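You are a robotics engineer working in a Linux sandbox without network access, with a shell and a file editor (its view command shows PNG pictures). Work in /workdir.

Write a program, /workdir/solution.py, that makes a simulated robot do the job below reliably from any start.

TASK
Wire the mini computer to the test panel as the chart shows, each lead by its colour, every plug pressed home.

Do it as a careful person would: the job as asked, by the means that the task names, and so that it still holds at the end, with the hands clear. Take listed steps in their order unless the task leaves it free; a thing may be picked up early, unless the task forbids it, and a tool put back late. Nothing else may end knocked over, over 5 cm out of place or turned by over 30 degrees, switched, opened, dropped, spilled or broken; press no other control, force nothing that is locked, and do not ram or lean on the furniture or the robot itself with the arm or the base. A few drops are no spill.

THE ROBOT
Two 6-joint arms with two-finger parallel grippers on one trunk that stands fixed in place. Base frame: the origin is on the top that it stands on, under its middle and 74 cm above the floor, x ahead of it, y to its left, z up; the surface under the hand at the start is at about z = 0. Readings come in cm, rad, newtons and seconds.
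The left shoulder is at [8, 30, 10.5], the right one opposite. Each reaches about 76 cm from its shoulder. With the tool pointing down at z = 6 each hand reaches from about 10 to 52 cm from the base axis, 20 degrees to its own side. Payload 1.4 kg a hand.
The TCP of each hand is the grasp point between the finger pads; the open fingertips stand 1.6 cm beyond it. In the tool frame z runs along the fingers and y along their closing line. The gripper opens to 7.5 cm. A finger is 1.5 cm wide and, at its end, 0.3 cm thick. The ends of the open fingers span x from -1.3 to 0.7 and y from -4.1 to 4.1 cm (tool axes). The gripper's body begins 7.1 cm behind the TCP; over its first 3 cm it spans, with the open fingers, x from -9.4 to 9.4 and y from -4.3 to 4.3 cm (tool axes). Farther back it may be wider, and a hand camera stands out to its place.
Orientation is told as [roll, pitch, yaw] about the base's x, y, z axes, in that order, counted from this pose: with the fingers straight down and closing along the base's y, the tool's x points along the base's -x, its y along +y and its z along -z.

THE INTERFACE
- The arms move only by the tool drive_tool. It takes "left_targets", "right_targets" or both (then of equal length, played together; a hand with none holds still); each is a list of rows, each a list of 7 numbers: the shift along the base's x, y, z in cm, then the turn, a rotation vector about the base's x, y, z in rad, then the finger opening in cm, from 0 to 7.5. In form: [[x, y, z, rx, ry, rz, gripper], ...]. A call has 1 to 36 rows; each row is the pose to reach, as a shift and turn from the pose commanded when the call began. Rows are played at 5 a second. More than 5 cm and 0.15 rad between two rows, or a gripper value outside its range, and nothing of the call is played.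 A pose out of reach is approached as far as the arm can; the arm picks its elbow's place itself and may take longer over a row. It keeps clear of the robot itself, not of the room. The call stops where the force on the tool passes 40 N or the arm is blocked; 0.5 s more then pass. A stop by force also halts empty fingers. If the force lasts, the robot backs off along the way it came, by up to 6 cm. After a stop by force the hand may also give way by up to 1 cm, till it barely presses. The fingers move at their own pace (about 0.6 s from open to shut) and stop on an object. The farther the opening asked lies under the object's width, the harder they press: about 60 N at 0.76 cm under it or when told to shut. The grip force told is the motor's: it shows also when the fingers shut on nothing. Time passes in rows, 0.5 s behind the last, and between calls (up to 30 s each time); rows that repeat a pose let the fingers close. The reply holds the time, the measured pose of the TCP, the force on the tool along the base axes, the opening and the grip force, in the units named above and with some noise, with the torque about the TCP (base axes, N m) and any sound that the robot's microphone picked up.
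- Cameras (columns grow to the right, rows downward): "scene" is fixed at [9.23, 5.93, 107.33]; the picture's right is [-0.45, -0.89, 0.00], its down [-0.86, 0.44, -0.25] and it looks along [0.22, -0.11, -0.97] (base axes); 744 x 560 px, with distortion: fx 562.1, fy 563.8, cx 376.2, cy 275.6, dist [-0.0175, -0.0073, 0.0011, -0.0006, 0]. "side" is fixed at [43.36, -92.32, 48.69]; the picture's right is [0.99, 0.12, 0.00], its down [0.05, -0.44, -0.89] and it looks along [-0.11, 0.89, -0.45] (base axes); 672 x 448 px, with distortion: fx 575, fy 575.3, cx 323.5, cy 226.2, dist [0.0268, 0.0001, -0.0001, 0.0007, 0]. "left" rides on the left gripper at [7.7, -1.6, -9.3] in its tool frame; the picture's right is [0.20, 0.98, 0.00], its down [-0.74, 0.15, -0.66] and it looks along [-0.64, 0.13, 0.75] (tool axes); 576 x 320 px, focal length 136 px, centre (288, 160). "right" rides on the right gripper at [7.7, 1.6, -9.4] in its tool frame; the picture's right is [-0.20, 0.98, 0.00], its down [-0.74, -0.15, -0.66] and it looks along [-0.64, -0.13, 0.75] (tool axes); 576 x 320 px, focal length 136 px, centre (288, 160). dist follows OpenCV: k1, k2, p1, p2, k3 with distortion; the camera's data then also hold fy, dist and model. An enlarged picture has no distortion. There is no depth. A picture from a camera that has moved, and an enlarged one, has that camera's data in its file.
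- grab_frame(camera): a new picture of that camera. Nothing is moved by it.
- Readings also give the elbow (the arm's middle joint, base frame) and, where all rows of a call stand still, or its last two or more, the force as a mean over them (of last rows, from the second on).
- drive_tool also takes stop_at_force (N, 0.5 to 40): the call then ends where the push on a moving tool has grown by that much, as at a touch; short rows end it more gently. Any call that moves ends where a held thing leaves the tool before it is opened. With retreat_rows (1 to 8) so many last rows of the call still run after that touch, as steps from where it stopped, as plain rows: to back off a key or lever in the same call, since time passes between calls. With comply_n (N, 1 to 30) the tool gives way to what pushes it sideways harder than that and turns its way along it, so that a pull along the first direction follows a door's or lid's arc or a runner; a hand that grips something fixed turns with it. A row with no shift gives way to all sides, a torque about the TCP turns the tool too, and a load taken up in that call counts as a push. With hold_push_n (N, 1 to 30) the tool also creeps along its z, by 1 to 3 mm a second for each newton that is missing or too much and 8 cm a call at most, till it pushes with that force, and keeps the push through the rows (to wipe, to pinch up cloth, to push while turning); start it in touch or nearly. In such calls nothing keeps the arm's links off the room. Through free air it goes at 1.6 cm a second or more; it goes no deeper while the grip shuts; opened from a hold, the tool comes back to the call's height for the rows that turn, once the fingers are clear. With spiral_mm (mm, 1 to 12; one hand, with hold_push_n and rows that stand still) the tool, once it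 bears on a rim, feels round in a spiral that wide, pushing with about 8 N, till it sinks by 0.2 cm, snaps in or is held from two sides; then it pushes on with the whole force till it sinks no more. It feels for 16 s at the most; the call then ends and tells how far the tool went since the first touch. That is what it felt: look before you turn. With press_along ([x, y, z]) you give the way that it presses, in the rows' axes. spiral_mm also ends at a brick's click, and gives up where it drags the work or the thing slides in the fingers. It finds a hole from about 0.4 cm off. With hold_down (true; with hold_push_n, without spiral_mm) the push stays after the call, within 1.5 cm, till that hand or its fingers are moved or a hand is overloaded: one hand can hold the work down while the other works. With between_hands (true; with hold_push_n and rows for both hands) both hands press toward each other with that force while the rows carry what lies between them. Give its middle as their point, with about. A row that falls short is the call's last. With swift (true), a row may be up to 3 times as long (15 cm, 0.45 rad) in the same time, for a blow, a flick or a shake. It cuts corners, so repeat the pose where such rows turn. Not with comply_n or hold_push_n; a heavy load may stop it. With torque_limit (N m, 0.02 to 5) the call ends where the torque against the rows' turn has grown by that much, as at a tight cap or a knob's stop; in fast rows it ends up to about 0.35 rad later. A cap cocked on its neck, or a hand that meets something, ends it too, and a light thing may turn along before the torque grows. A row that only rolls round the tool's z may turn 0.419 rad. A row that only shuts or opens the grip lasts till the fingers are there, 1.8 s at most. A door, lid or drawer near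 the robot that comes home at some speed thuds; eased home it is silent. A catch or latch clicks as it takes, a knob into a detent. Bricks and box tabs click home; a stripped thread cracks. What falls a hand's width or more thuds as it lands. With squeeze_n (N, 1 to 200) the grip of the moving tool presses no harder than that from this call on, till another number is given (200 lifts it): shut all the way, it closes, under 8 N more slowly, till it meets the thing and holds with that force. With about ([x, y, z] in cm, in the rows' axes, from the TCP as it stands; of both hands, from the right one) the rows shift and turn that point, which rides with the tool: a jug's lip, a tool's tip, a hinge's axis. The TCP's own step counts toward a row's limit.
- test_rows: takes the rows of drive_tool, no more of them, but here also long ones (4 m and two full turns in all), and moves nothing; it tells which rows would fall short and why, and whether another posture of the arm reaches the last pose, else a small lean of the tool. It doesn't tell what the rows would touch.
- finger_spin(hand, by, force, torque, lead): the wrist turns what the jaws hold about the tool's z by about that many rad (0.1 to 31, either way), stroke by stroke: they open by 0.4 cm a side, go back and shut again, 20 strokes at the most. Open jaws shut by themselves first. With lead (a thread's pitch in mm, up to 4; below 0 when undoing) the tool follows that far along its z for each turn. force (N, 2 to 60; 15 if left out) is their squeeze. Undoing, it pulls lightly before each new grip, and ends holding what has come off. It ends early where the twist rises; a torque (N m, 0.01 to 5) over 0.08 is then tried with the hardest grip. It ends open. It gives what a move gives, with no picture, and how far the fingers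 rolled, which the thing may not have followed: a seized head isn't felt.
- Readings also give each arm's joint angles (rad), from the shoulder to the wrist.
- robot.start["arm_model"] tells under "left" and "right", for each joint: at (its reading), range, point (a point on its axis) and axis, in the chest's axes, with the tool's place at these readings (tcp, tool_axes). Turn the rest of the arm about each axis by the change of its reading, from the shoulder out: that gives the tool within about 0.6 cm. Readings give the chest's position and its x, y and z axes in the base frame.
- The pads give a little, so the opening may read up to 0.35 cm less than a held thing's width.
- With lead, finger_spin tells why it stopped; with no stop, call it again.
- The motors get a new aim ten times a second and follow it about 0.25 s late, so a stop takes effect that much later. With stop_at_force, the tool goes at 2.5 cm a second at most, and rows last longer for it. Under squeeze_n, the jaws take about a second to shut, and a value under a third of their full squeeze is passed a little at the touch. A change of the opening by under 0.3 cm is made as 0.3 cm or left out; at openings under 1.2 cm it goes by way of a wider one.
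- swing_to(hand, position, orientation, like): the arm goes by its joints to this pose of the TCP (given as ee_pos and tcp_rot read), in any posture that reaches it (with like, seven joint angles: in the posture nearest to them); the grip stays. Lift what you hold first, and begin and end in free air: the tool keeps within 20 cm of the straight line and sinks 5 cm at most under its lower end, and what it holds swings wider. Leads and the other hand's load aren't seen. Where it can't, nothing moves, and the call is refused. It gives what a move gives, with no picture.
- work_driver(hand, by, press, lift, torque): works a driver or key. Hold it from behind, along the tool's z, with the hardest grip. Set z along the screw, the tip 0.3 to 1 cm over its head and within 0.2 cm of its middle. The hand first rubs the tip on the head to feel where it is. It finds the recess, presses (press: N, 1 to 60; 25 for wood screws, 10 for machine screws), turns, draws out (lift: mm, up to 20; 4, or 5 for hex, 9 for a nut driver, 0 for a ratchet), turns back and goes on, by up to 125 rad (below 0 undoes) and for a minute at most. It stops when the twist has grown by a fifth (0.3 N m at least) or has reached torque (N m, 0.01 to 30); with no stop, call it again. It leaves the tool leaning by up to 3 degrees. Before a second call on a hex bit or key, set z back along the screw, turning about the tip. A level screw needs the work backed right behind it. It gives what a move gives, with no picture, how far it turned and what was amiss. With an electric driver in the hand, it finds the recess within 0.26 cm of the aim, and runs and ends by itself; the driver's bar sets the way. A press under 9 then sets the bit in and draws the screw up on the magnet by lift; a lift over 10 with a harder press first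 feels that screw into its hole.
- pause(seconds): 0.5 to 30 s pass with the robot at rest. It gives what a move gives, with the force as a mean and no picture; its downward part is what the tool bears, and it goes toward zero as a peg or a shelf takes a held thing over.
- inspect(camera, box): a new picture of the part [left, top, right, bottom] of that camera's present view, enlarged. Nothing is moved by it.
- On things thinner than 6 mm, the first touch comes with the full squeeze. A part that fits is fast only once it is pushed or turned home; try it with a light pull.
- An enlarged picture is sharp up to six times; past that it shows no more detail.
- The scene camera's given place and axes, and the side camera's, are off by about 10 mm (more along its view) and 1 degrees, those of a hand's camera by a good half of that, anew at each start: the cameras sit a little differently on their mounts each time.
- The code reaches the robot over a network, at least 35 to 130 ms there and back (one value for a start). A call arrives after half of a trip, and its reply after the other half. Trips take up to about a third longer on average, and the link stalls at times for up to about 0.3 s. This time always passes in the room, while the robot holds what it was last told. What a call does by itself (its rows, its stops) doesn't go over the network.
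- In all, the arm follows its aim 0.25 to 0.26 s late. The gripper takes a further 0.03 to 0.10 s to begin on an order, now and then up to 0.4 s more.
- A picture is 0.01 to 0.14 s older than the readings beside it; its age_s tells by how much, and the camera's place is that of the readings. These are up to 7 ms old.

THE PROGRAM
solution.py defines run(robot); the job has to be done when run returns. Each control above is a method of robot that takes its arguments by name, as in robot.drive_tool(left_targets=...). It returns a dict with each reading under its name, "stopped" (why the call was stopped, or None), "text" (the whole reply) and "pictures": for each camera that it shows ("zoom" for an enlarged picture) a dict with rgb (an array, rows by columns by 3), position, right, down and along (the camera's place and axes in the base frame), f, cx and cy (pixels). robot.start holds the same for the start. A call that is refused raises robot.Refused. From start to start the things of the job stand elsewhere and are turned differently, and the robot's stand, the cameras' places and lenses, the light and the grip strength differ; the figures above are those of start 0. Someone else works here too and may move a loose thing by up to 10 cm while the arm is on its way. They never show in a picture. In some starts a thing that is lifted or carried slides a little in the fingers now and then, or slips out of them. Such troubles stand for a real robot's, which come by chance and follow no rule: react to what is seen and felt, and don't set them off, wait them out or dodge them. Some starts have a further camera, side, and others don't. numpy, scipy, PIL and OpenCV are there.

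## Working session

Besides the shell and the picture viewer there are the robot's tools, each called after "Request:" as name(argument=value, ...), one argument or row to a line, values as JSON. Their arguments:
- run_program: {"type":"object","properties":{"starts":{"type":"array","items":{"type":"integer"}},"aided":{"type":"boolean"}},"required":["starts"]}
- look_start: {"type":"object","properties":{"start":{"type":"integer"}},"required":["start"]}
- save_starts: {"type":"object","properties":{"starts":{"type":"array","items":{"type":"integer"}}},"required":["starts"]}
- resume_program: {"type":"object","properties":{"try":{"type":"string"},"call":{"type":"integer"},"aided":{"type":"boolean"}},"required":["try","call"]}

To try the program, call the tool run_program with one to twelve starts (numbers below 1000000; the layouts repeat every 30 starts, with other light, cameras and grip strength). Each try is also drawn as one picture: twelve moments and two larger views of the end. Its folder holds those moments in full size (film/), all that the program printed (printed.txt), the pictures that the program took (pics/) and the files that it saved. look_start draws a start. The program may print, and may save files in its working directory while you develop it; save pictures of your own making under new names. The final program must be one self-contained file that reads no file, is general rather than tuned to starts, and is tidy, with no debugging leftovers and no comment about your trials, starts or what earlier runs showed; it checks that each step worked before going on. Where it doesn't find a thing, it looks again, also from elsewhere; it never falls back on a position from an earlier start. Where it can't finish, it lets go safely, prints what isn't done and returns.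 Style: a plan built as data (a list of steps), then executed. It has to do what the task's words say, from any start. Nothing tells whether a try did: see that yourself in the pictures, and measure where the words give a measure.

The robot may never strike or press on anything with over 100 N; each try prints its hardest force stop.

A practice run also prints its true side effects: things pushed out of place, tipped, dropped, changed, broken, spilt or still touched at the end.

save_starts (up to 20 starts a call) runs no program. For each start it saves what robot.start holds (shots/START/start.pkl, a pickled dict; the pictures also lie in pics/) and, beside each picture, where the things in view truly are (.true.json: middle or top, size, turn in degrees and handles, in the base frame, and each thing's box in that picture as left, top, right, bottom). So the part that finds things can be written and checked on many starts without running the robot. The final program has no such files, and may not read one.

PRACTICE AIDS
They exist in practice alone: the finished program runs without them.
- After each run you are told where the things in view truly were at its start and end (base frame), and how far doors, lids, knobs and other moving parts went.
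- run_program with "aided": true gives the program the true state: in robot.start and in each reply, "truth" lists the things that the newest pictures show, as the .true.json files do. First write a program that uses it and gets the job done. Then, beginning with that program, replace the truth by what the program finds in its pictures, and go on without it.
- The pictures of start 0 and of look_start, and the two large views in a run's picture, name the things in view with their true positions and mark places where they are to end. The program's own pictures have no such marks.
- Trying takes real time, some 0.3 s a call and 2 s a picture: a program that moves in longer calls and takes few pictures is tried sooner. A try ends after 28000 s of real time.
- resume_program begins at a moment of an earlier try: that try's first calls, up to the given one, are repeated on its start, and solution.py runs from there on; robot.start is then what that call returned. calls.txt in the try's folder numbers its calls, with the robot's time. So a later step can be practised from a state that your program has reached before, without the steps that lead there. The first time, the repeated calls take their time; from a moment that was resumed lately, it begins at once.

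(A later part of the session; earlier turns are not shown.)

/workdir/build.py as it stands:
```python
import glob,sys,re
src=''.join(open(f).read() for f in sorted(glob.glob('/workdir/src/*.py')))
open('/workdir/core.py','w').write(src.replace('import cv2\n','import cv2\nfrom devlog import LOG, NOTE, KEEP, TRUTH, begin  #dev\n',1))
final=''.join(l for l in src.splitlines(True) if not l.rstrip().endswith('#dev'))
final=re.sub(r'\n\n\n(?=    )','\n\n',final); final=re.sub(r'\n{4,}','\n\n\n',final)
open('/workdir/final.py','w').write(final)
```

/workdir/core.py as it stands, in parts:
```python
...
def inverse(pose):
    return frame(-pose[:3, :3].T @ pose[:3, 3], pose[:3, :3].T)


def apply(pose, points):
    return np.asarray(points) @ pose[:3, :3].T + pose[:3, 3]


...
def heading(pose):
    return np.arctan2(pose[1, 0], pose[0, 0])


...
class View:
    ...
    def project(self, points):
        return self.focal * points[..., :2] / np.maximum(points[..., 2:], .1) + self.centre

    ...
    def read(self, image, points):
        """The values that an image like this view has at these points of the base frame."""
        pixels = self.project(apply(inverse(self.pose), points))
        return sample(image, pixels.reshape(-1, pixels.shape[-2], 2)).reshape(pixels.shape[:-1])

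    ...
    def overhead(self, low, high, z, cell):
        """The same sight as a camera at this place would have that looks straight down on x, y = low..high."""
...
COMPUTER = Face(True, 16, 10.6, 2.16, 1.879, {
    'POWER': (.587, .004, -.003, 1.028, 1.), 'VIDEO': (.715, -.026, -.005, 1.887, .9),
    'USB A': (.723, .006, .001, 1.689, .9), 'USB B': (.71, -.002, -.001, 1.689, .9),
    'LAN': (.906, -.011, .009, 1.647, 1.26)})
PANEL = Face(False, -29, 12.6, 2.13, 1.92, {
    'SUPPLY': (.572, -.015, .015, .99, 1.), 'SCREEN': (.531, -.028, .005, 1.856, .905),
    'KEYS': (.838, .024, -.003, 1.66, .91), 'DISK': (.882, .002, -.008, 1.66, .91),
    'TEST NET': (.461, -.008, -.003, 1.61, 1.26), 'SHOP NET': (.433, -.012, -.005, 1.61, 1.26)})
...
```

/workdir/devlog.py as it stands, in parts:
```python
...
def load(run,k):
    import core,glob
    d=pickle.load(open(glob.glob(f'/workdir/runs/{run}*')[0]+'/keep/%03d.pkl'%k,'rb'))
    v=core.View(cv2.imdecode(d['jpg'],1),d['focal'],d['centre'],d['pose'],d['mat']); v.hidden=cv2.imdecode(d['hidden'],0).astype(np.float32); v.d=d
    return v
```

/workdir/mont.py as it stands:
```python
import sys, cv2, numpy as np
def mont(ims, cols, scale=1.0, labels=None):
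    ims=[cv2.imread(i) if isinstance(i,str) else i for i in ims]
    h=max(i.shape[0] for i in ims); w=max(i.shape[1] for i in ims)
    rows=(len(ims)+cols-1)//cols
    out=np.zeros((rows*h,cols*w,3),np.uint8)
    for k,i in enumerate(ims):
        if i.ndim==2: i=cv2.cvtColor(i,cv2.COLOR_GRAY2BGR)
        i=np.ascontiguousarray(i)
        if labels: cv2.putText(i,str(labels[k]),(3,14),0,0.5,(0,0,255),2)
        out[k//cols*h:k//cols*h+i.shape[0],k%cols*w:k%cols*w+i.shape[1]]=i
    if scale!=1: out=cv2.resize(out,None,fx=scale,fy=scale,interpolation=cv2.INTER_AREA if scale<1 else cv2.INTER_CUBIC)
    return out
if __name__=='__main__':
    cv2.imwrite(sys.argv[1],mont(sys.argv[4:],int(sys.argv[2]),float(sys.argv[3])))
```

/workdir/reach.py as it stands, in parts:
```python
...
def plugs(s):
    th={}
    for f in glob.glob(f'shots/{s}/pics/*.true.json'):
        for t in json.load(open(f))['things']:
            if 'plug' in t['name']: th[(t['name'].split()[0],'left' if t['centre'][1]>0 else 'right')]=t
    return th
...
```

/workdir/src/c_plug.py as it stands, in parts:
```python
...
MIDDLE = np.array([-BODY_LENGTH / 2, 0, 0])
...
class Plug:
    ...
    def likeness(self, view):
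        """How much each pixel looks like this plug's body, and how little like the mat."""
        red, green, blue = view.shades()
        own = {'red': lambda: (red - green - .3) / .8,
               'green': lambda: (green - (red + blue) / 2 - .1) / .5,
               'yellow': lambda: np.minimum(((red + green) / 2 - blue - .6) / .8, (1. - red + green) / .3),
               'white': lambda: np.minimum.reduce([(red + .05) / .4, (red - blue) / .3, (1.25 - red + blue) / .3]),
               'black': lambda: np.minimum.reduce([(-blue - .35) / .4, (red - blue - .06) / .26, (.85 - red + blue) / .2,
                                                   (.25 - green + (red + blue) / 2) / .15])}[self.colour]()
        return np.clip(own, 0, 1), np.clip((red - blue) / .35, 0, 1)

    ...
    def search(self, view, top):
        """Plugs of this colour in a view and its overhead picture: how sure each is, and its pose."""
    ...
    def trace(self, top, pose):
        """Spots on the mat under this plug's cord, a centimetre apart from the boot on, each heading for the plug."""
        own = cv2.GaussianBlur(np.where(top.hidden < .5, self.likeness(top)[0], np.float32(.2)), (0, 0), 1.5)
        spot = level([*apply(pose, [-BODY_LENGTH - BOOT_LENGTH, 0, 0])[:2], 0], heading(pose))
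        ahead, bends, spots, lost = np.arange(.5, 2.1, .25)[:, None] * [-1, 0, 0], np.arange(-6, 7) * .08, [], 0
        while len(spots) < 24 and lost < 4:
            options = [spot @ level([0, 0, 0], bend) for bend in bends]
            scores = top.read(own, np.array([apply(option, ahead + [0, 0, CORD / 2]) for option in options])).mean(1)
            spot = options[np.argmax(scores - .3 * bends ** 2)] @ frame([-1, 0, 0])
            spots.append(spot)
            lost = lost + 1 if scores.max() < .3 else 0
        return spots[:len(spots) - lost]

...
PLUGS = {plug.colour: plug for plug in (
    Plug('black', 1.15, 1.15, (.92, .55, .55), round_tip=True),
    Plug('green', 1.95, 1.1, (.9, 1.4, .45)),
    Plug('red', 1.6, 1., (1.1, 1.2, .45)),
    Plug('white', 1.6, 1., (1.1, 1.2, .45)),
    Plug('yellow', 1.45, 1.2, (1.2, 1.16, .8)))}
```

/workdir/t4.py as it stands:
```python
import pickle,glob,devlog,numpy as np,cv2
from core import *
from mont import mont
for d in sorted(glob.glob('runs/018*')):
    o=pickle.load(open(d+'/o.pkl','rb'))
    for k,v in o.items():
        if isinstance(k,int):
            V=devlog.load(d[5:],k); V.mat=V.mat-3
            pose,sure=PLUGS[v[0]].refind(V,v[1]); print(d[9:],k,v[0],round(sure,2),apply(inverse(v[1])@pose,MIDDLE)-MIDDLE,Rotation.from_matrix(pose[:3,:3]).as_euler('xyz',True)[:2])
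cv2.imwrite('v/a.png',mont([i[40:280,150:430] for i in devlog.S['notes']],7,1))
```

View /workdir/v/a.png

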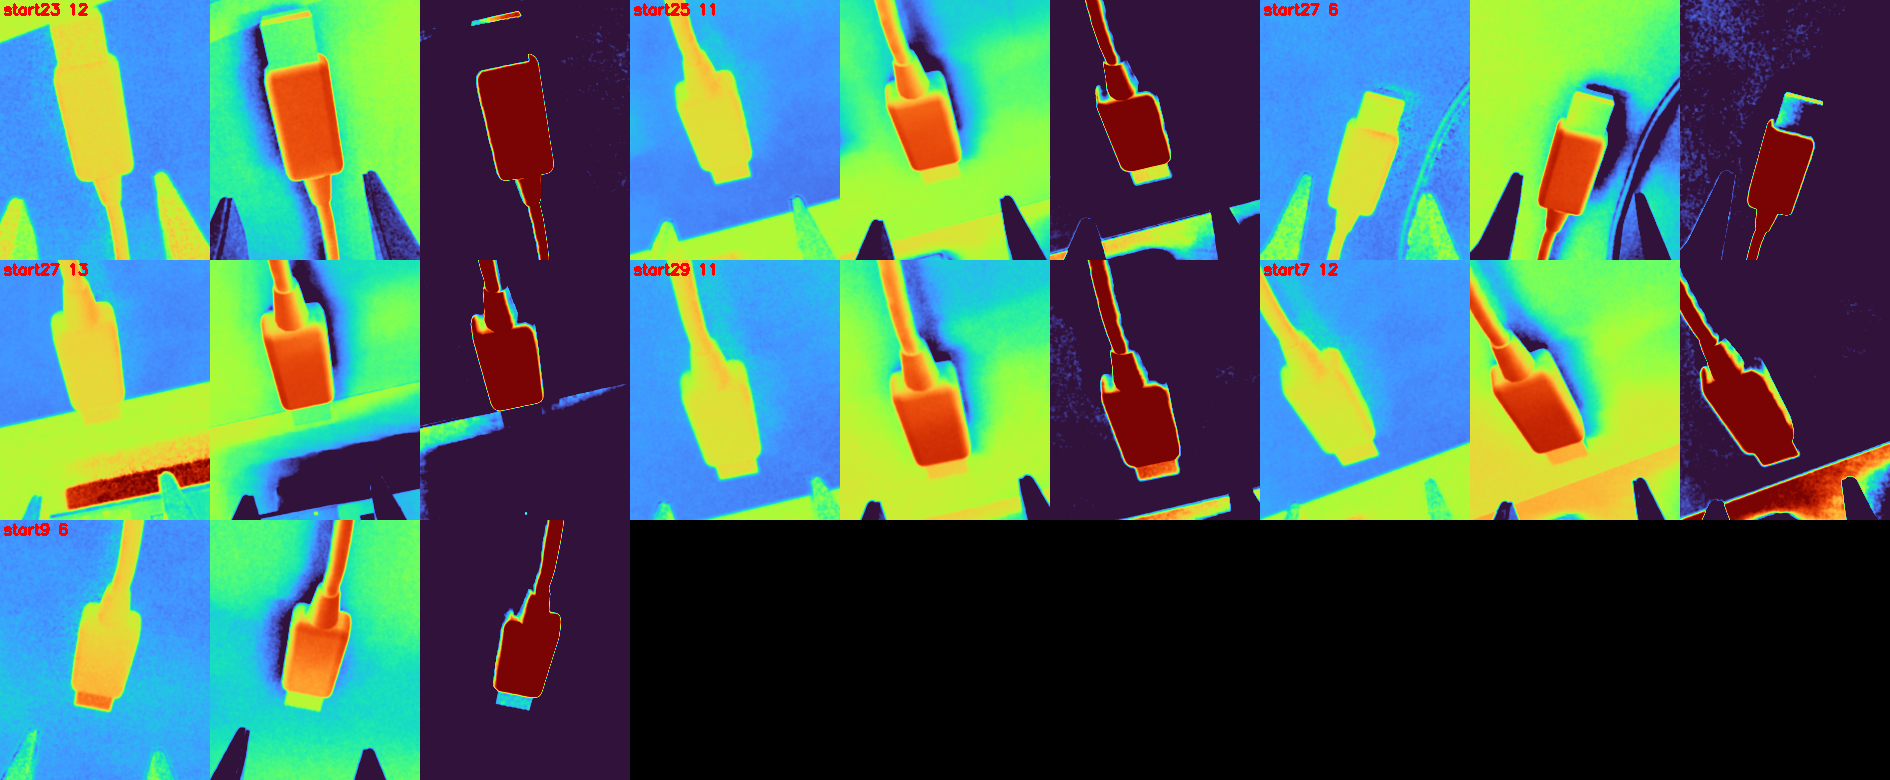

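```bash
cd /workdir && python3 - <<'E'
p='src/c_plug.py'; s=open(p).read()
a=s.index('        own = {'); b=s.index('        return np.clip(own, 0, 1), np.clip((red - blue) / .35')
s=s[:a]+'''        grey = np.clip(np.minimum.reduce([(red - blue - .06) / .26, (1 - red + blue) / .25,
                                          (.25 - green + (red + blue) / 2) / .15]), 0, 1)
        if self.colour == 'white':
            pale = grey * np.clip((red + .75) / .3, 0, 1)
            wide = np.clip((cv2.blur(pale, (int(.45 * view.focal),) * 2) - .3) / .25, 0, 1)
            own = pale * np.maximum((red - .15 * wide) / .45, .75 * (1 - wide))
        else:
            own = {'black': np.minimum(grey, (-blue - .35) / .4),
                   'red': (red - green - .3) / .8,
                   'green': (green - (red + blue) / 2 - .1) / .5,
                   'yellow': np.minimum(((red + green) / 2 - blue - .6) / .8, (1 - red + green) / .3)}[self.colour]
'''+s[b:]
open(p,'w').write(s)
E
python3 build.py; python3 t4.py | grep -E "white|black"; cat > t2.py <<'E'
import pickle,glob,devlog,numpy as np,cv2,sys,time
from core import *
from mont import mont
from reach import plugs
ims=[];lab=[]
for d in sorted(glob.glob('runs/018*')):
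    s=int(d.split('start')[1]); TH=plugs(s); o=pickle.load(open(d+'/o.pkl','rb'))
    n=len(glob.glob(d+'/keep/*'))
    for k in range(n):
        V=devlog.load(d[5:],k)
        if abs(V.focal/136-1.6)>.1: continue
        V.mat=V.mat-3
        h=V.d['name']; y=26 if h=='left' else -33; F=o[h]; face=COMPUTER if h=='left' else PANEL
        top=V.overhead([6,y-28],[50,y+28],.5,.1)
        im=(top.rgb*(1-.6*top.hidden[...,None]))[...,::-1].astype(np.uint8).copy(); line=f'{s} {k} {h[0]} '
        for c,p in PLUGS.items():
            hits=sorted(p.search(V,top),key=lambda h:-h[0]); t=TH[(c,h)]; res=[]
            for sc,P in hits[:3]:
                m=apply(P,MIDDLE); q=apply(inverse(F),m)
                if q[0]>.8 and abs(q[1])<face.half_width or sc<.35: continue
                e=np.hypot(*(m[:2]-t['centre'][:2])); ey=(np.degrees(heading(P))-t['yaw']-90+180)%360-180
                res.append(f'{sc:.2f}'+('' if e<4 and abs(ey)<25 else f'!({m[0]:.0f},{m[1]:.0f},{ey:.0f})'))
                if sc>.5:
                  for sp in p.trace(top,P):
                    px=top.project(apply(inverse(top.pose),sp[:3,3]+[0,0,.27])); cv2.circle(im,(int(px[0]),int(px[1])),1,(255,0,255),-1)
            line+=f'| {c[0]} '+' '.join(res)+' '
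        print(line); ims.append(np.rot90(im).copy()); lab.append(f'{s} {k}')
cv2.imwrite('v/a.png',mont(ims[:20],5,.7,lab));cv2.imwrite('v/b.png',mont(ims[20:],5,.7,lab[20:]))
E
time python3 t2.py
```

```text
start13 5 black 0.74 [0.09 0.11 0.21] [1.85 1.66]
start13 11 black 0.76 [-0.45  0.2   0.31] [0.85 2.6 ]
start20 10 black 0.75 [-0.19 -0.37  0.42] [-0.03  1.6 ]
start23 5 black 0.77 [ 0.54 -0.43 -0.25] [-1.73  3.65]
start23 11 black 0.73 [-0.35  0.34  0.3 ] [2.22 4.16]
start23 12 white 0.85 [0.62 0.09 0.09] [ 1.67 -0.11]
start25 5 black 0.69 [ 0.04 -0.01 -0.03] [1.82 1.49]
start25 11 white 0.83 [-0.4  -0.12 -0.21] [-2.06  1.08]
start27 5 black 0.64 [ 0.33 -0.1   0.09] [ 7.   -0.76]
start27 6 white 0.85 [-1.13 -0.47  0.07] [-3.06 -1.41]
start27 12 black 0.71 [-0.15 -0.48 -0.11] [-2.35  4.68]
start27 13 white 0.82 [-0.88  0.02 -0.58] [-2.48  2.83]
start29 5 black 0.82 [0.6  0.07 0.06] [-0.77 -4.25]
start29 11 white 0.83 [ 0.4  -0.21  0.22] [-1.85 -2.88]
start7 5 black 0.79 [-0.03  0.54 -0.58] [3.53 3.71]
start7 11 black 0.82 [-0.49 -0.4   0.33] [-3.52  1.73]
start7 12 white 0.83 [-0.28 -0.66  0.05] [-3.62 -0.98]
start9 5 black 0.83 [ 0.37  0.07 -0.35] [2.61 2.16]
start9 6 white 0.85 [-0.07 -0.04 -0.2 ] [2.04 0.7 ]
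start9 12 black 0.78 [-0.36  0.15  0.46] [-0.69  1.77]
13 3 l | b 0.78 | g 0.81 0.80 | r  | w 0.83 | y  
13 4 l | b 0.71 | g 0.66 0.64 | r 0.86 0.85 | w 0.69 0.69 | y 0.84 0.83 
13 9 r | b 0.83 0.38!(34,-51,-83) | g 0.77 0.74 | r  | w 0.80 | y 0.86 0.85 
13 10 r | b 0.71 | g 0.53 | r 0.85 0.82 | w 0.63 0.42!(20,-59,8) | y 0.82 0.81 
20 3 l | b 0.38!(27,43,79) | g 0.71 0.65 0.45!(36,30,-1) | r  | w 0.79 0.79 | y 0.80 0.79 
20 4 l | b 0.75 | g 0.58!(36,30,6) 0.47!(35,22,179) | r 0.82 0.79 | w  | y 0.78 
20 8 r | b 0.77 0.42!(42,-33,176) | g 0.80 0.80 | r  | w 0.82 | y 0.80 
20 9 r | b  | g 0.64 0.52!(36,-33,-9) | r 0.86 0.86 | w  | y 0.74 0.72 
23 3 l | b 0.72 0.36!(35,48,95) | g 0.78 0.76 | r  | w 0.72 | y 0.46 
23 4 l | b 0.35!(21,48,95) | g 0.48 0.46 | r 0.84 0.83 | w  | y 0.70 
23 9 r | b 0.75 | g 0.83 | r  | w 0.84 | y 0.79 0.78 
23 10 r | b 0.70 0.41!(30,-59,-10) | g 0.81 | r 0.86 0.81 | w  | y  
25 3 l | b 0.61 | g 0.80 0.80 | r  | w 0.81 | y  
25 4 l | b 0.51!(38,36,178) | g 0.74 | r 0.86 0.83 | w 0.62 | y 0.78 
25 9 r | b 0.62 | g 0.83 | r  | w 0.85 | y 0.80 0.78 
25 10 r | b  | g 0.78 0.44!(25,-38,16) | r 0.82 0.82 | w 0.61 0.42!(19,-59,6) | y 0.73 
27 3 l | b 0.74 | g 0.49 | r  | w 0.83 0.82 | y 0.53 
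27 4 l | b 0.65 | g 0.49!(23,21,4) | r 0.85 0.81 | w  | y 0.76 
27 10 r | b 0.44!(24,-31,175) | g 0.84 | r  | w 0.86 | y 0.82 0.82 
27 11 r | b 0.64 0.48!(28,-55,-5) | g 0.70 | r 0.84 0.83 | w  | y 0.68 
29 3 l | b 0.56 0.36!(33,49,91) | g 0.68 0.67 | r  | w 0.79 0.78 | y 0.81 0.80 
29 4 l | b 0.45!(23,49,91) | g 0.48!(30,32,-3) | r 0.84 0.81 | w 0.53 | y 0.80 0.78 
29 9 r | b 0.64 0.37!(33,-53,-89) | g 0.78 0.74 | r  | w 0.76 0.73 0.39!(27,-57,-1) | y 0.60 0.36 
29 10 r | b 0.53 0.47 | g 0.76 0.74 | r 0.80 | w  | y 0.74 
7 3 l | b 0.82 0.36!(28,47,-84) | g 0.79 0.78 | r  | w 0.84 | y 0.85 0.82 
7 4 l | b 0.66 0.38!(21,48,-84) | g 0.46 | r 0.85 0.84 | w 0.56!(36,22,-173) | y 0.73 
7 9 r | b 0.83 0.35!(35,-52,-91) | g 0.80 | r  | w 0.85 0.85 | y  
7 10 r | b 0.68 | g 0.46!(34,-28,-170) | r 0.87 0.83 | w  | y 0.79 
9 3 l | b 0.80 | g 0.74 | r  | w 0.67 0.67 | y  
9 4 l | b  | g 0.50!(21,21,5) 0.48!(34,22,-175) | r 0.88 0.84 | w 0.65 | y 0.77 
9 10 r | b 0.75 0.37!(34,-52,-90) | g 0.49 0.49 | r  | w 0.81 | y 0.83 0.82 
9 11 r | b  | g  | r 0.85 0.85 | w 0.36!(21,-55,-173) | y  
real	0m59.077s
user	0m57.935s
sys	0m0.198s
```

View /workdir/v/a.png

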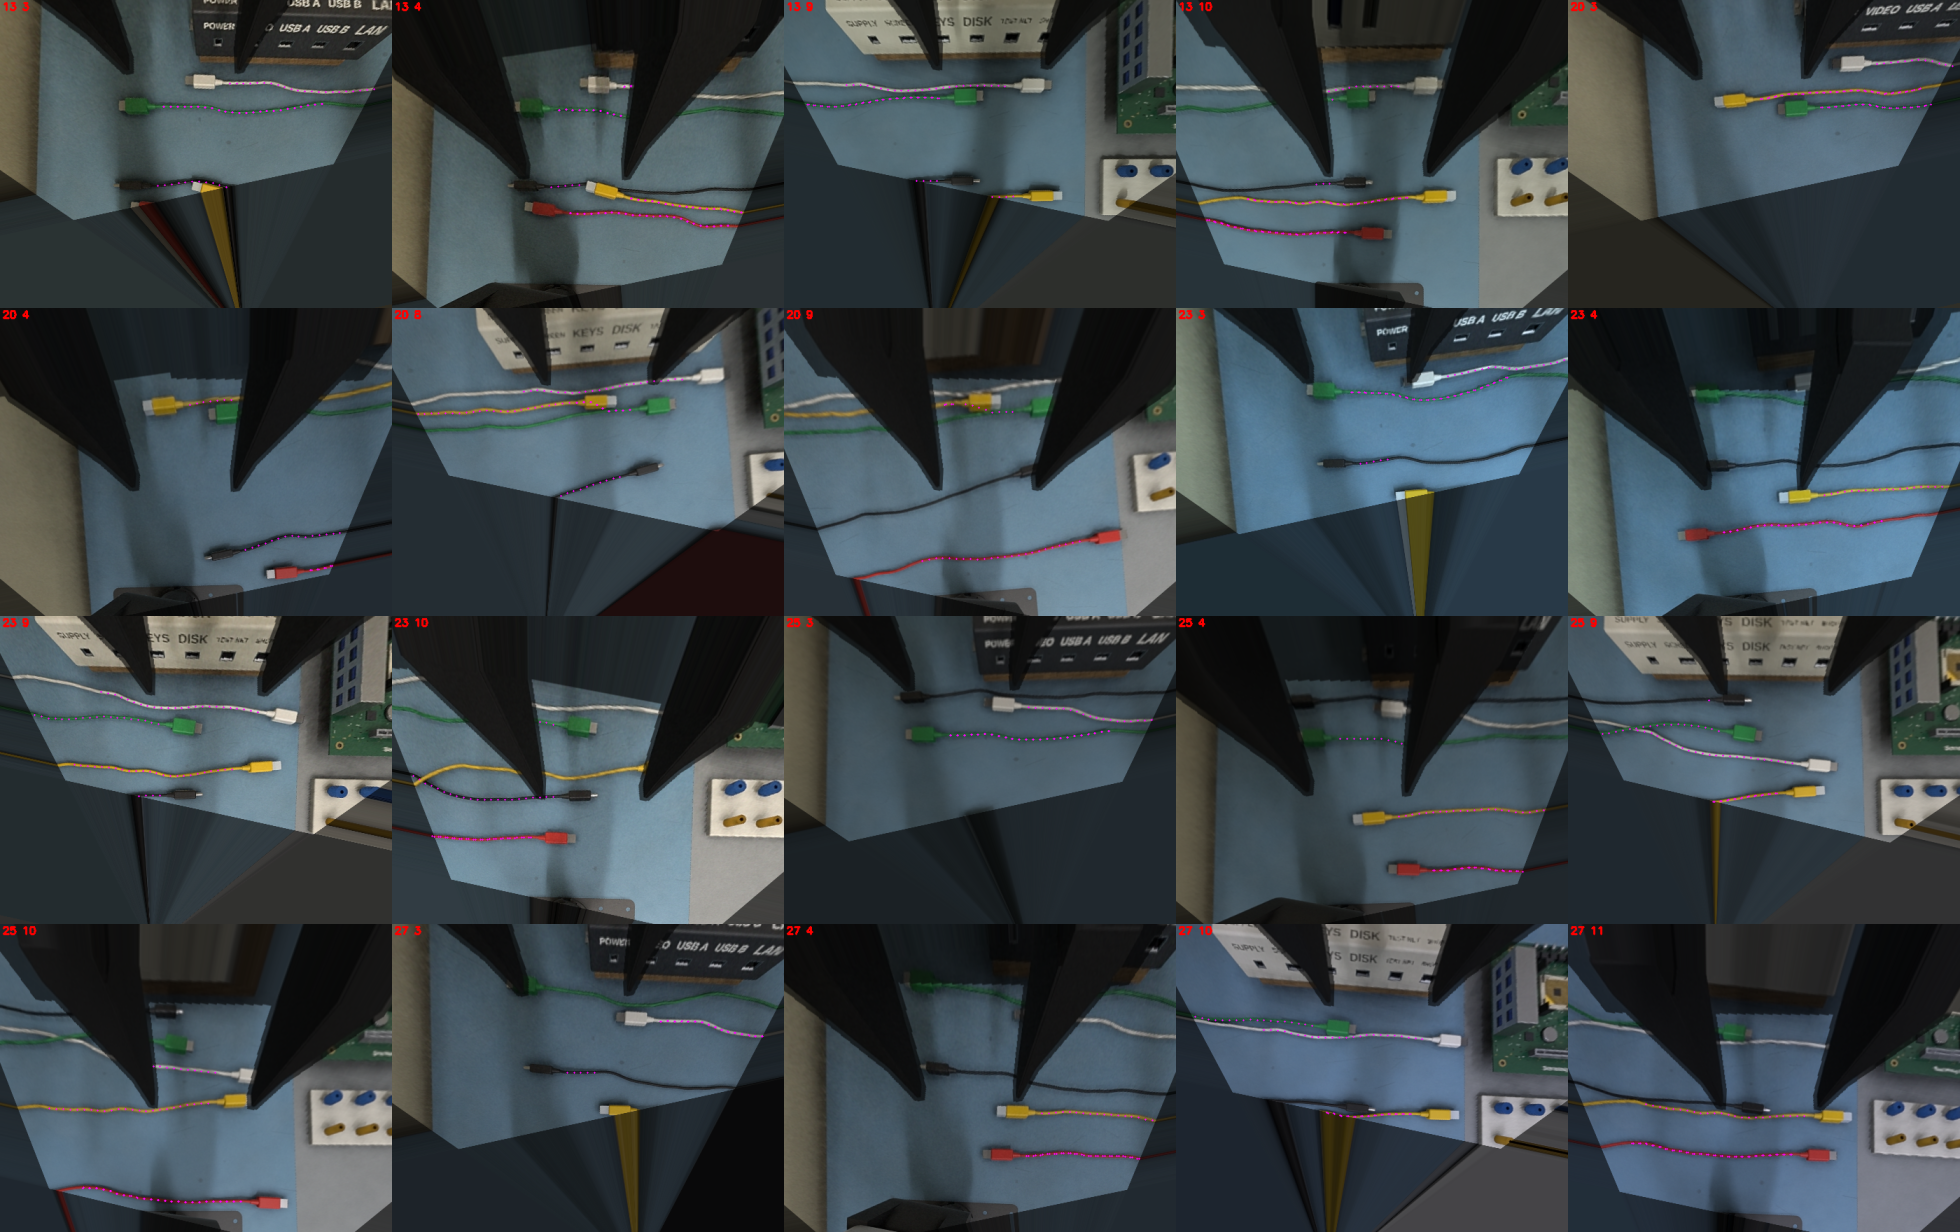

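```bash
cd /workdir && sed -i 's/np.float32(.2)), (0, 0), 1.5)/np.float32(.1)), (0, 0), 1.5)/; s/if scores.max() < .3 else 0/if scores.max() < .15 else 0/; s/np.argmax(scores - .3 \* bends \*\* 2)/np.argmax(scores - .2 * bends ** 2)/' src/c_plug.py && python3 build.py
```

```text
(no output)
```

Request:
run_program(
  starts=[0],
)

```text
start 0: the program ran to its end; ended at 743 s after 475 calls; force stops 0; side effects: none; picture: runs/020_start0/film.png
truly, at the start (base frame, cm): black test lead middle [31.4, -11.6, 0.3]; black lead plug middle [27.5, 20.1, 0.6], turned 0.0 degrees; black lead plug middle [35.6, -43.4, 0.6], turned -173.0 degrees; green test lead middle [29.7, -3.6, 0.3]; green lead plug middle [33.8, 28.4, 0.6], turned -5.0 degrees; green lead plug middle [26.5, -35.6, 0.6], turned 174.0 degrees; red test lead middle [16.7, -7.5, 0.2]; red lead plug middle [14.5, 24.8, 0.5], turned 4.0 degrees; red lead plug middle [19.0, -39.9, 0.5], turned -176.0 degrees; white test lead middle [33.6, -1.3, 0.3]; white lead plug middle [29.3, 30.7, 0.5], turned 3.0 degrees; white lead plug middle [37.9, -33.3, 0.5], turned -172.0 degrees; yellow test lead middle [22.2, -9.9, 0.3]; yellow lead plug middle [21.7, 22.6, 0.6], turned 1.0 degrees; yellow lead plug middle [22.7, -42.4, 0.6], turned -179.0 degrees; spacer middle [20.8, -52.3, 1.7], turned -90.0 degrees
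truly, at the end (base frame, cm): black test lead middle [26.1, -1.4, 1.1]; black lead plug middle [37.2, 24.3, 0.6], turned -65.0 degrees; black lead plug middle [38.9, -20.0, 4.5], turned -90.0 degrees; green test lead middle [26.2, -1.8, 1.6]; green lead plug middle [38.9, 19.0, 4.5], turned -90.0 degrees; green lead plug middle [38.9, -24.0, 4.5], turned -90.0 degrees; red test lead middle [23.9, -8.3, 1.5]; red lead plug middle [39.0, 14.9, 4.6], turned -89.0 degrees; red lead plug middle [18.4, -39.5, 0.5], turned 161.0 degrees; white test lead middle [25.7, -6.2, 1.5]; white lead plug middle [39.0, 11.0, 4.6], turned -90.0 degrees; white lead plug middle [39.0, -28.0, 4.5], turned -90.0 degrees; yellow test lead middle [22.2, -10.8, 1.0]; yellow lead plug middle [39.0, 7.0, 4.6], turned -90.0 degrees; yellow lead plug middle [22.8, -41.0, 0.6], turned -179.0 degrees; thumb nut middle [25.2, -52.3, 1.6], turned 180.0 degrees
```

```bash
cd /workdir; cat > lg.sh <<'E'
#!/bin/bash
grep -vE "^  (play|note)" runs/$1*/out.txt | cut -c1-${2:-170}
E
chmod +x lg.sh; ./lg.sh 020 | head -230
```

```text
fingers 0.826 [112.32 137.31 147.6 ]
face 21 [40.77 15.78  4.34  0.02 -0.01  0.02] [40.66 15.56  4.55  0.    0.    0.02]
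fingers 0.873 [128.01 142.11 148.43]
face 31 [ 40.86 -29.35   4.68   0.05  -0.03  -0.  ] [ 40.54 -29.93   4.55   0.     0.    -0.  ]
survey 3 [('black', 0.62, [27.5, 20.7], 89), ('green', 0.8, [33.6, 28.7], 83), ('red', 0.82, [14.1, 25.2], 89), ('white', 0.81, [28.9, 31.0], 89), ('yellow', 0.82, [21.6,
ORDER ('white', 'green', 'black', 'yellow', 'red')
BEGIN left white 41.3
lying 0.834 [29.16 30.96  0.65] [ 1.59 -0.63 93.29]
lying 0.701 [29.1  30.88  0.6 ] [ 1.94 -1.45 93.06]
grip -0.12 [-0.01  0.    0.02  0.   -0.11  0.  ]
skew 0
held 0.697 [ 0.12  0.02 -0.1   0.4  -0.46  0.57]
sight 9
sight 12
tip [-0.97  0.16 -0.15  0.33  0.22  0.02]
tip [-0.84  0.   -0.07  0.05  0.15 -0.  ]
tip [-0.01 -0.07 -0.05 -0.05  0.2  -0.23]
tip [-0.   -0.11 -0.06 -0.05  0.2  -0.23]
tip [ 0.93 -0.18 -0.04 -0.32 -1.44  0.24]
tip [ 0.93 -0.18 -0.04 -0.32 -1.44  0.24]
DONE white USB B
BEGIN left green 83.3
lying 0.86 [33.78 28.66  0.77] [-0.51  0.47 86.24]
lying 0.762 [33.77 28.68  0.58] [ 1.14 -1.06 86.16]
grip -0.06 [-0.04  0.    0.01  0.    0.25  0.  ]
skew 0
held 0.852 [-0.02  0.01  0.    0.77 -0.52  0.55]
sight 10
sight 8
tip [-0.85  0.08 -0.03 -0.08  0.36  0.13]
tip [-0.22  0.14 -0.21  0.24  0.85  0.15]
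sight 7
tip [-0.91 -0.06  0.01 -0.09  0.1  -0.02]
tip [-0.19  0.02  0.02  0.12  0.63 -0.13]
tip [-0.19 -0.01  0.02  0.22  0.63 -0.13]
tip [ 0.76 -0.    0.06  0.   -1.07  0.43]
tip [ 0.76 -0.    0.06  0.   -1.07  0.43]
DONE green VIDEO
BEGIN left black 124.5
lying 0.824 [27.66 21.01  0.48] [-5.28 -0.03 88.78]
lying 0.529 [28.16 22.44 -0.32] [-1.52 -4.39 90.23]
grip -0.04 [-0.55  0.    1.05  0.    0.87  0.  ]
skew -0.3
held 0.223 [-0.61 -0.06  0.37  0.54  0.06 -3.51]
sight 10
sight 8
tip [-0.53  0.    0.04 -0.41 -0.72 -0.03]
tip [ 0.14 -0.01  0.03 -0.2  -0.43  0.09]
tip [ 0.67 -0.17  0.28 -0.48 -1.65  0.04]
tip [ 1.17 -0.29  0.54 -0.8  -2.87  0.13]
held 0.173 [-0.07 -0.02 -0.09  0.22  0.5  -0.63]
sight 9
tip [ 1.03 -0.35  0.47 -0.58 -2.43 -0.53]
DONE black POWER
BEGIN left yellow 159.8
lying 0.899 [21.9  23.01  0.74] [ 0.91 -1.57 90.82]
lying 0.901 [21.8  22.99  0.79] [ 0.43 -1.53 90.77]
grip -0.12 [ 0.1   0.    0.06  0.   -0.53  0.  ]
skew -0.45
held 0.889 [ 0.2   0.01 -0.    0.83 -2.97  0.46]
sight 10
sight 9
tip [-0.73  0.13  0.05 -0.28 -0.62 -0.19]
tip [-0.79  0.08  0.04  0.01 -0.11 -0.04]
tip [ 0.    0.02  0.01 -0.09  0.01 -0.08]
tip [ 0.14  0.05 -0.01 -0.3  -0.16  0.05]
tip [ 1.09 -0.11  0.01 -0.8  -1.75  0.63]
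tip [ 1.09 -0.11  0.01 -0.8  -1.75  0.63]
DONE yellow LAN
BEGIN left red 198.1
SHIFT red
survey 2 [('red', 0.84, [14.2, 25.2], 89)]
pinch 3 8.264 [-0.25  3.14  0.  ]
bed [23.98 21.56  0.5 ] 48.701 5.557
cord 0.959 [15.59 18.77  0.  ] 99.74
cord 0.97 [15.53 18.76  0.  ] 99.74
cord grip 0.22 0.351
laid 0.22
BEGIN left red 219.5
survey 2 [('red', 0.84, [23.0, 21.7], 53)]
lying 0.904 [23.73 21.82  0.5 ] [ 0.45 -0.93 53.48]
lying 0.903 [23.74 21.77  0.54] [ 1.66 -0.73 53.67]
grip -0.12 [-0.04  0.    0.08  0.   -0.55  0.  ]
skew 0
held 0.832 [-0.01  0.02 -0.05  0.07 -0.54  0.46]
sight 9
sight 10
tip [-0.9  -0.11 -0.12 -0.36 -0.29 -0.38]
tip [ 0.06 -0.08 -0.04 -0.27  0.22 -0.1 ]
tip [ 0.09 -0.17 -0.08 -0.28  0.16 -0.22]
tip [ 1.05 -0.1  -0.06 -0.39 -1.54  0.38]
tip [ 1.05 -0.1  -0.06 -0.39 -1.54  0.38]
DONE red USB A
survey 2 [('black', 0.72, [34.6, -34.4], -75), ('green', 0.73, [26.5, -34.8], -96), ('red', 0.8, [18.7, -38.5], -90), ('white', 0.6, [38.1, -32.2], -96), ('yellow', 0.75,
CLEAR white
survey 5 [('white', 0.63, [37.8, -32.2], -90)]
pinch 3 3.497 [ 0.    3.14 -0.18]
bed [ 32.16 -26.2    0.5 ] -77.349 2.741
cord 0.867 [ 37.94 -25.54   0.  ] -85.416
cord 0.781 [ 37.84 -25.55   0.  ] -81.406
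cord grip 0.22 0.018
laid 0.22
survey 2 [('black', 0.72, [34.4, -34.2], -81), ('green', 0.73, [26.7, -34.5], -96), ('red', 0.8, [18.7, -38.5], -90), ('white', 0.78, [35.6, -27.7], -51), ('yellow', 0.75
ORDER ('black', 'white', 'green', 'red', 'yellow')
BEGIN right black 308.2
lying 0.808 [ 34.42 -34.12   0.54] [  2.3    4.27 -78.7 ]
lying 0.761 [ 34.39 -34.21   0.7 ] [  0.89   4.67 -78.91]
grip -0.08 [ 0.04  0.    0.04  0.   -0.54  0.  ]
skew 0
held 0.289 [ 0.34  0.05 -0.09 -0.36 -1.81  1.07]
sight 9
sight 7
tip [-0.8  -0.2  -0.13 -0.24 -0.06 -0.13]
tip [-0.77  0.04  0.04  0.02 -0.19  0.05]
tip [-0.21 -0.01  0.09  0.04  0.33  0.13]
tip [-0.2   0.11  0.1   0.2   0.27  0.32]
tip [ 0.74 -0.01  0.18  0.32 -1.29 -0.01]
tip [ 0.74 -0.01  0.18  0.32 -1.29 -0.01]
DONE black SUPPLY
BEGIN right white 348.2
lying 0.825 [ 35.6  -27.89   0.53] [  1.47   5.01 -50.96]
lying 0.764 [ 35.67 -28.12   0.5 ] [  0.94   4.39 -50.62]
grip -0.12 [-0.02  0.   -0.01  0.   -0.04  0.  ]
skew 0
held 0.68 [ 0.25 -0.02 -0.05 -0.08 -1.59 -0.45]
sight 16
sight 23
tip [-0.66  0.15 -0.01  1.07 -0.47  0.15]
tip [-0.72  0.05  0.02  0.25 -0.15  0.15]
tip [ 0.01 -0.02  0.02  0.1   0.2   0.12]
tip [ 0.16  0.02  0.02  0.21 -0.08  0.35]
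tip [ 1.06  0.09  0.08  0.14 -1.68  0.39]
tip [ 1.06  0.09  0.08  0.14 -1.68  0.39]
DONE white KEYS
BEGIN right green 384.1
lying 0.765 [ 26.54 -35.05   0.29] [ -0.07   2.63 -94.15]
lying 0.656 [ 26.54 -35.26   0.33] [  0.23   2.34 -93.49]
grip -0.06 [-0.06  0.    0.16  0.   -0.39  0.  ]
skew 0
held 0.93 [ 0.01 -0.    0.06  0.31  0.31 -0.82]
sight 15
sight 15
tip [-0.72 -0.18 -0.01  0.68 -0.63  0.35]
tip [-0.71 -0.    0.05  0.03 -0.3   0.36]
tip [-0.23 -0.08 -0.11 -0.12  0.43 -0.09]
tip [-0.09 -0.08  0.05  0.07  0.02 -0.14]
tip [ 0.71 -0.02  0.14  0.55 -1.37 -0.56]
tip [ 0.71 -0.02  0.14  0.55 -1.37 -0.56]
DONE green SCREEN
BEGIN right red 422.7
SHIFT red
survey 2 [('red', 0.8, [18.7, -38.5], -90)]
pinch 2 3.516 [ 0.    0.   -0.34]
bed [ 27.66 -38.5    0.5 ] -77.349 3.623
cord 0.934 [ 18.36 -32.83   0.  ] -85.416
cord 0.991 [ 18.26 -32.84   0.  ] -85.416
cord grip 0.0 0.322
cord grip 0.0 0.022
SETBACK red DISK the fingers did not close on the cord alone
BEGIN right red 447.3
SHIFT red
survey 2 [('red', 0.82, [17.7, -38.2], -75)]
pinch 14 3.201 [-0.25  3.14  0.  ]
bed [ 31.22 -32.79   0.5 ] -34.377 5.727
cord 0.883 [ 15.58 -20.56   0.  ] -110.523
cord 0.688 [ 15.71 -20.6    0.  ] -110.523
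cord grip 0.0 1.641
cord grip 0.0 1.241
SETBACK red DISK the fingers did not close on the cord alone
BEGIN right red 468.2
SHIFT red
survey 2 [('red', 0.82, [17.8, -38.2], -75)]
pinch 17 1.843 [0.   3.14 0.  ]
bed [ 31.22 -32.79   0.5 ] -34.377 5.675
cord 0.909 [ 16.76 -17.59   0.  ] -115.68
cord 0.906 [ 16.85 -17.63   0.  ] -115.68
cord grip 0.0 1.19
cord grip 0.0 0.73
SETBACK red DISK the fingers did not close on the cord alone
BEGIN right red 491.2
SHIFT red
survey 2 [('red', 0.81, [17.8, -38.3], -75)]
  test right hand would fall short: row 3, 4, 5 (row 3: joint 4 at its end (1 is at the shoulder); short by 0.9 cm and 0.175 rad; another posture o
  test right hand would fall short: row 3, 4, 5 (row 3: joint 4 at its end (1 is at the shoulder); short by 1.0 cm and 0.175 rad; another posture o
  test right hand would fall short: row 2, 3, 4 (row 2: joint 4 at its end (1 is at the shoulder); short by 0.4 cm and 0.052 rad; another posture o
  test right hand would fall short: row 2, 3, 4 (row 2: joint 4 at its end (1 is at the shoulder); short by 1.9 cm and 0.244 rad; another posture o
  test right hand would fall short: row 3, 4, 5 (row 3: joint 4 at its end (1 is at the shoulder); short by 1.8 cm and 0.244 rad; another posture o
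  test right hand would fall short: row 3, 4 (row 3: joint 4 at its end (1 is at the shoulder); short by 2.1 cm and 0.314 rad; another posture of t
  test right hand would fall short: row 3, 4, 5 (row 3: joint 4 at its end (1 is at the shoulder); short by 1.6 cm and 0.297 rad; another posture o
  test right hand would fall short: row 3, 4, 5 (row 3: joint 4 at its end (1 is at the shoulder); short by 2.3 cm and 0.279 rad; another posture o
  test right hand would fall short: row 3, 4 (row 3: joint 4 at its end (1 is at the shoulder); short by 1.7 cm and 0.209 rad; another posture of t
  test right hand would fall short: row 3, 4, 5 (row 3: joint 4 at its end (1 is at the shoulder); short by 1.7 cm and 0.279 rad; another posture o
  test right hand would fall short: row 3, 4, 5 (row 3: joint 4 at its end (1 is at the shoulder); short by 2.5 cm and 0.279 rad; another posture o
pinch 19 0.701 [0.   3.14 0.  ]
bed [ 29.98 -36.6    0.5 ] -48.701 4.5
cord 0.908 [ 17.64 -15.83   0.  ] -116.253
cord 0.915 [ 17.8  -15.91   0.  ] -116.253
cord grip 0.0 1.05
cord grip 0.26 0.58
laid 0.26
BEGIN right red 521.8
survey 2 [('red', 0.83, [18.3, -38.4], -111)]
SHIFT red
survey 2 [('red', 0.81, [18.3, -38.5], -111)]
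pinch 4 1.117 [ 0.    0.   -0.18]
bed [ 27.66 -38.39   0.5 ] -77.349 3.518
cord 0.921 [ 20.75 -31.23   0.  ] -98.697
cord 0.963 [ 20.62 -31.2    0.  ] -98.697
cord grip 0.0 1.368
cord grip 0.0 0.928
SETBACK red DISK the fingers did not close on the cord alone
BEGIN right red 553.0
SHIFT red
survey 2 [('red', 0.82, [18.2, -38.5], -111)]
pinch 9 1.537 [-0.25  3.14  0.  ]
bed [ 27.66 -38.39   0.5 ] -77.349 3.518
cord 0.894 [ 20.49 -26.16   0.  ] -98.125
cord 0.667 [ 20.55 -26.17   0.  ] -102.135
cord grip 0.0 1.151
cord grip 0.0 0.651
SETBACK red DISK the fingers did not close on the cord alone
BEGIN right red 580.3
SHIFT red
survey 2 [('red', 0.82, [18.3, -38.4], -111)]
pinch 7 0.565 [0.25 0.   0.  ]
bed [ 27.66 -38.29   0.5 ] -77.349 3.518
cord 0.919 [ 20.74 -28.09   0.  ] -98.125
cord 0.938 [ 20.61 -28.07   0.  ] -98.125
cord grip 0.0 1.591
cord grip 0.0 1.111
```

```bash
cd /workdir && awk '/BEGIN right red 422/,/BEGIN right red 468/' runs/020*/out.txt | cut -c1-200; ./lg.sh 020 | tail -60
```

```text
BEGIN right red 422.7
SHIFT red
  play right 6 t 424.5 at [ 33.39 -32.88  13.22] err [ 0.39  0.08  0.22 -0.58 -1.99 -0.69] F [-4.3, 1.1, -2.0] gap 7.47  
  note 67 survey keep 69
  play right 6 t 426.3 at [ 20.94 -32.71  12.27] err [ 0.94  0.25  0.27  0.39 -1.48 -0.45] F [2.6, 0.8, 1.3] gap 7.47  
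  note 68 survey keep 70
survey 2 [('red', 0.8, [18.7, -38.5], -90)]
  note 69 trace keep 70
pinch 2 3.516 [ 0.    0.   -0.34]
bed [ 27.66 -38.5    0.5 ] -77.349 3.623
  play right 16 t 430.8 at [ 20.92 -32.07   6.4 ] err [ 0.53  0.34  0.56 -0.51 -0.1   0.9 ] F [1.4, 0.9, 1.5] gap 1.78  
  note 70 cord 0.93 keep 71
cord 0.934 [ 18.36 -32.83   0.  ] -85.416
  play right 13 t 434.0 at [ 19.6  -32.26   3.54] err [ 0.47  0.12  0.17 -1.24 -0.11  0.11] F [-0.9, 0.3, -0.4] gap 1.78  
  note 71 cord 0.99 keep 72
cord 0.991 [ 18.26 -32.84   0.  ] -85.416
  play right 13 t 437.3 at [ 19.14 -32.5    2.  ] err [ 0.8   0.06  0.76 -0.93 -0.81  0.28] F [0.5, -0.7, 6.3] gap 1.78  
  play right 4 t 438.8 at [ 19.16 -32.52   1.92] err [ 0.82  0.04  0.68 -0.94 -0.81  0.17] F [1.4, 0.7, 4.2] gap 0.0  
cord grip 0.0 0.322
  play right 4 t 441.2 at [ 19.07 -32.47   2.03] err [ 0.73  0.09  0.79 -0.84 -0.52  0.28] F [0.9, 0.0, 1.1] gap 1.78  
  play right 11 t 444.0 at [ 19.06 -32.53   1.95] err [ 0.72  0.03  1.21 -1.05 -0.83  0.51] F [1.4, -1.0, 11.9] gap 1.78  
  play right 4 t 445.6 at [ 19.03 -32.53   1.62] err [ 0.69  0.03  0.88 -1.01 -0.6   0.68] F [1.2, -0.4, 7.2] gap 0.0  
cord grip 0.0 0.022
  play right 4 t 447.3 at [ 18.26 -32.59   1.96] err [-0.08 -0.03  1.22 -1.23  1.33  1.09] F [0.5, -1.2, 8.4] gap 1.78  
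SETBACK red DISK the fingers did not close on the cord alone
BEGIN right red 447.3
SHIFT red
  play right 5 t 448.9 at [ 21.99 -32.38   9.77] err [ 0.38 -0.09 -0.16 -1.52  0.11  0.69] F [-1.8, 0.1, -1.9] gap 1.81  
  play right 14 t 452.3 at [ 32.9  -33.03  13.33] err [-0.1  -0.07  0.33 -0.35 -0.4  -1.08] F [-4.2, 0.3, -2.1] gap 7.44  
  note 72 survey keep 73
  play right 6 t 454.1 at [ 20.93 -32.7   12.32] err [ 0.93  0.26  0.32  0.28 -1.77 -0.44] F [2.6, 0.6, 1.0] gap 7.44  
  note 73 survey keep 74
survey 2 [('red', 0.82, [17.7, -38.2], -75)]
  note 74 trace keep 74
pinch 14 3.201 [-0.25  3.14  0.  ]
bed [ 31.22 -32.79   0.5 ] -34.377 5.727
  play right 15 t 458.4 at [ 17.15 -20.56   6.81] err [ 0.35  0.13  0.61  1.64  0.02 -1.1 ] F [0.5, -0.1, 1.5] gap 1.85  
  note 75 cord 0.88 keep 75
cord 0.883 [ 15.58 -20.56   0.  ] -110.523
  play right 14 t 460.1 at [ 16.01 -21.     3.56] err [ 0.42 -0.14  0.28  0.48 -0.05  0.44] F [0.8, 3.0, 0.4] gap 1.85  
  note 76 cord 0.69 keep 76
cord 0.688 [ 15.71 -20.6    0.  ] -110.523
  play right 13 t 461.0 at [ 16.1  -20.8    3.37] err [ 0.67 -0.26  2.19  1.59  0.21  0.54] F [1.4, 2.8, 1.3] gap 1.85  
  play right 4 t 462.5 at [ 16.09 -20.78   3.34] err [ 0.66 -0.24  2.16  1.65  0.37  0.39] F [0.3, 1.2, 0.8] gap 0.0  
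cord grip 0.0 1.641
  play right 4 t 464.1 at [ 16.08 -20.77   3.34] err [ 0.65 -0.23  2.16  1.61  0.27  0.53] F [0.9, 1.2, 0.2] gap 1.81  
  play right 11 t 465.1 at [ 16.09 -20.64   2.96] err [ 0.66 -0.09  2.28  0.82  0.09  0.35] F [0.8, 2.1, 0.6] gap 1.81  
  play right 4 t 466.6 at [ 16.1  -20.62   2.94] err [ 0.67 -0.07  2.26  0.9  -0.    0.48] F [1.2, 1.1, -0.4] gap 0.0  
cord grip 0.0 1.241
  play right 4 t 468.2 at [ 16.09 -20.62   2.94] err [ 0.66 -0.07  2.26  0.9  -0.    0.48] F [0.9, 1.3, 0.1] gap 1.81  
SETBACK red DISK the fingers did not close on the cord alone
BEGIN right red 468.2
pinch 9 1.537 [-0.25  3.14  0.  ]
bed [ 27.66 -38.39   0.5 ] -77.349 3.518
cord 0.894 [ 20.49 -26.16   0.  ] -98.125
cord 0.667 [ 20.55 -26.17   0.  ] -102.135
cord grip 0.0 1.151
cord grip 0.0 0.651
SETBACK red DISK the fingers did not close on the cord alone
BEGIN right red 580.3
SHIFT red
survey 2 [('red', 0.82, [18.3, -38.4], -111)]
pinch 7 0.565 [0.25 0.   0.  ]
bed [ 27.66 -38.29   0.5 ] -77.349 3.518
cord 0.919 [ 20.74 -28.09   0.  ] -98.125
cord 0.938 [ 20.61 -28.07   0.  ] -98.125
cord grip 0.0 1.591
cord grip 0.0 1.111
SETBACK red DISK the fingers did not close on the cord alone
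FAILED red DISK
BEGIN right yellow 607.3
lying 0.887 [ 23.08 -40.44   0.58] [  1.41   2.19 -89.79]
lying 0.88 [ 23.08 -40.57   0.64] [  0.85   2.23 -89.67]
grip -1.45 [-0.06  0.    1.91  0.   -0.39  0.  ]
SETBACK yellow TEST NET the fingers did not close on the plug alone
BEGIN right yellow 621.0
survey 1 [('yellow', 0.72, [23.1, -39.6], -90)]
lying 0.874 [ 23.07 -40.44   0.57] [  1.48   2.61 -90.08]
lying 0.895 [ 23.09 -40.56   0.65] [  1.03   1.98 -89.47]
grip -1.45 [-0.12  0.    1.88  0.   -0.2   0.  ]
SETBACK yellow TEST NET the fingers did not close on the plug alone
BEGIN right yellow 640.4
survey 1 [('yellow', 0.71, [23.1, -39.6], -90)]
lying 0.884 [ 23.11 -40.49   0.53] [  2.19   2.38 -90.1 ]
lying 0.89 [ 23.07 -40.62   0.66] [  0.64   2.07 -89.63]
grip -1.45 [-0.08  0.    1.92  0.   -0.29  0.  ]
SETBACK yellow TEST NET the fingers did not close on the plug alone
BEGIN right yellow 660.2
survey 1 [('yellow', 0.69, [23.1, -39.6], -90)]
lying 0.876 [ 23.08 -40.46   0.53] [  2.2    2.21 -89.97]
lying 0.901 [ 23.07 -40.63   0.65] [  0.84   2.08 -89.65]
grip -1.45 [-0.14  0.    1.85  0.   -0.3   0.  ]
SETBACK yellow TEST NET the fingers did not close on the plug alone
BEGIN right yellow 679.7
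survey 1 [('yellow', 0.69, [23.1, -39.6], -90)]
lying 0.885 [ 23.05 -40.46   0.55] [  1.81   2.3  -90.01]
lying 0.904 [ 23.1  -40.58   0.64] [  0.81   2.03 -89.48]
grip -1.45 [-0.14  0.    1.89  0.   -0.25  0.  ]
SETBACK yellow TEST NET the fingers did not close on the plug alone
BEGIN right yellow 699.1
survey 1 [('yellow', 0.69, [23.1, -39.6], -90)]
lying 0.881 [ 23.05 -40.43   0.58] [  2.23   2.18 -90.01]
lying 0.9 [ 23.09 -40.59   0.65] [  0.9    2.12 -89.58]
grip -1.45 [-0.11  0.    1.77  0.   -0.17  0.  ]
SETBACK yellow TEST NET the fingers did not close on the plug alone
BEGIN right yellow 718.5
survey 1 [('yellow', 0.69, [23.1, -39.6], -90)]
lying 0.883 [ 23.04 -40.47   0.53] [  2.15   2.2  -90.06]
lying 0.896 [ 23.07 -40.59   0.65] [  0.85   2.08 -89.52]
grip -1.45 [-0.11  0.    1.84  0.   -0.24  0.  ]
SETBACK yellow TEST NET the fingers did not close on the plug alone
FAILED yellow TEST NET
```

```bash
cd /workdir && awk '/BEGIN left black/,/DONE black/' runs/020*/out.txt | grep note;  awk '/BEGIN right black/,/DONE black/' runs/020*/out.txt | grep note; cat > nt.sh <<'E'
#!/bin/bash
# nt.sh run cols scale n1 n2 ...
r=$(ls -d /workdir/runs/$1*|head -1); c=$2; s=$3; shift 3; f=""
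for n in "$@"; do f="$f $r/notes/$(printf %03d $n).jpg"; done
python3 /workdir/mont.py /workdir/v/a.png $c $s $f
E
chmod +x nt.sh
```

```text
  note 16 plug black 0.83 keep 20
  note 17 plug black 0.54 keep 21
  note 18 plug black 0.22 keep 22
  note 19 face 10/10 keep 23
  note 20 face 8/8 keep 24
  note 21 plug black 0.17 keep 25
  note 22 face 9/9 keep 26
  note 52 plug black 0.86 keep 54
  note 53 plug black 0.81 keep 55
  note 54 plug black 0.29 keep 56
  note 55 face 9/9 keep 57
  note 56 face 7/7 keep 58
```

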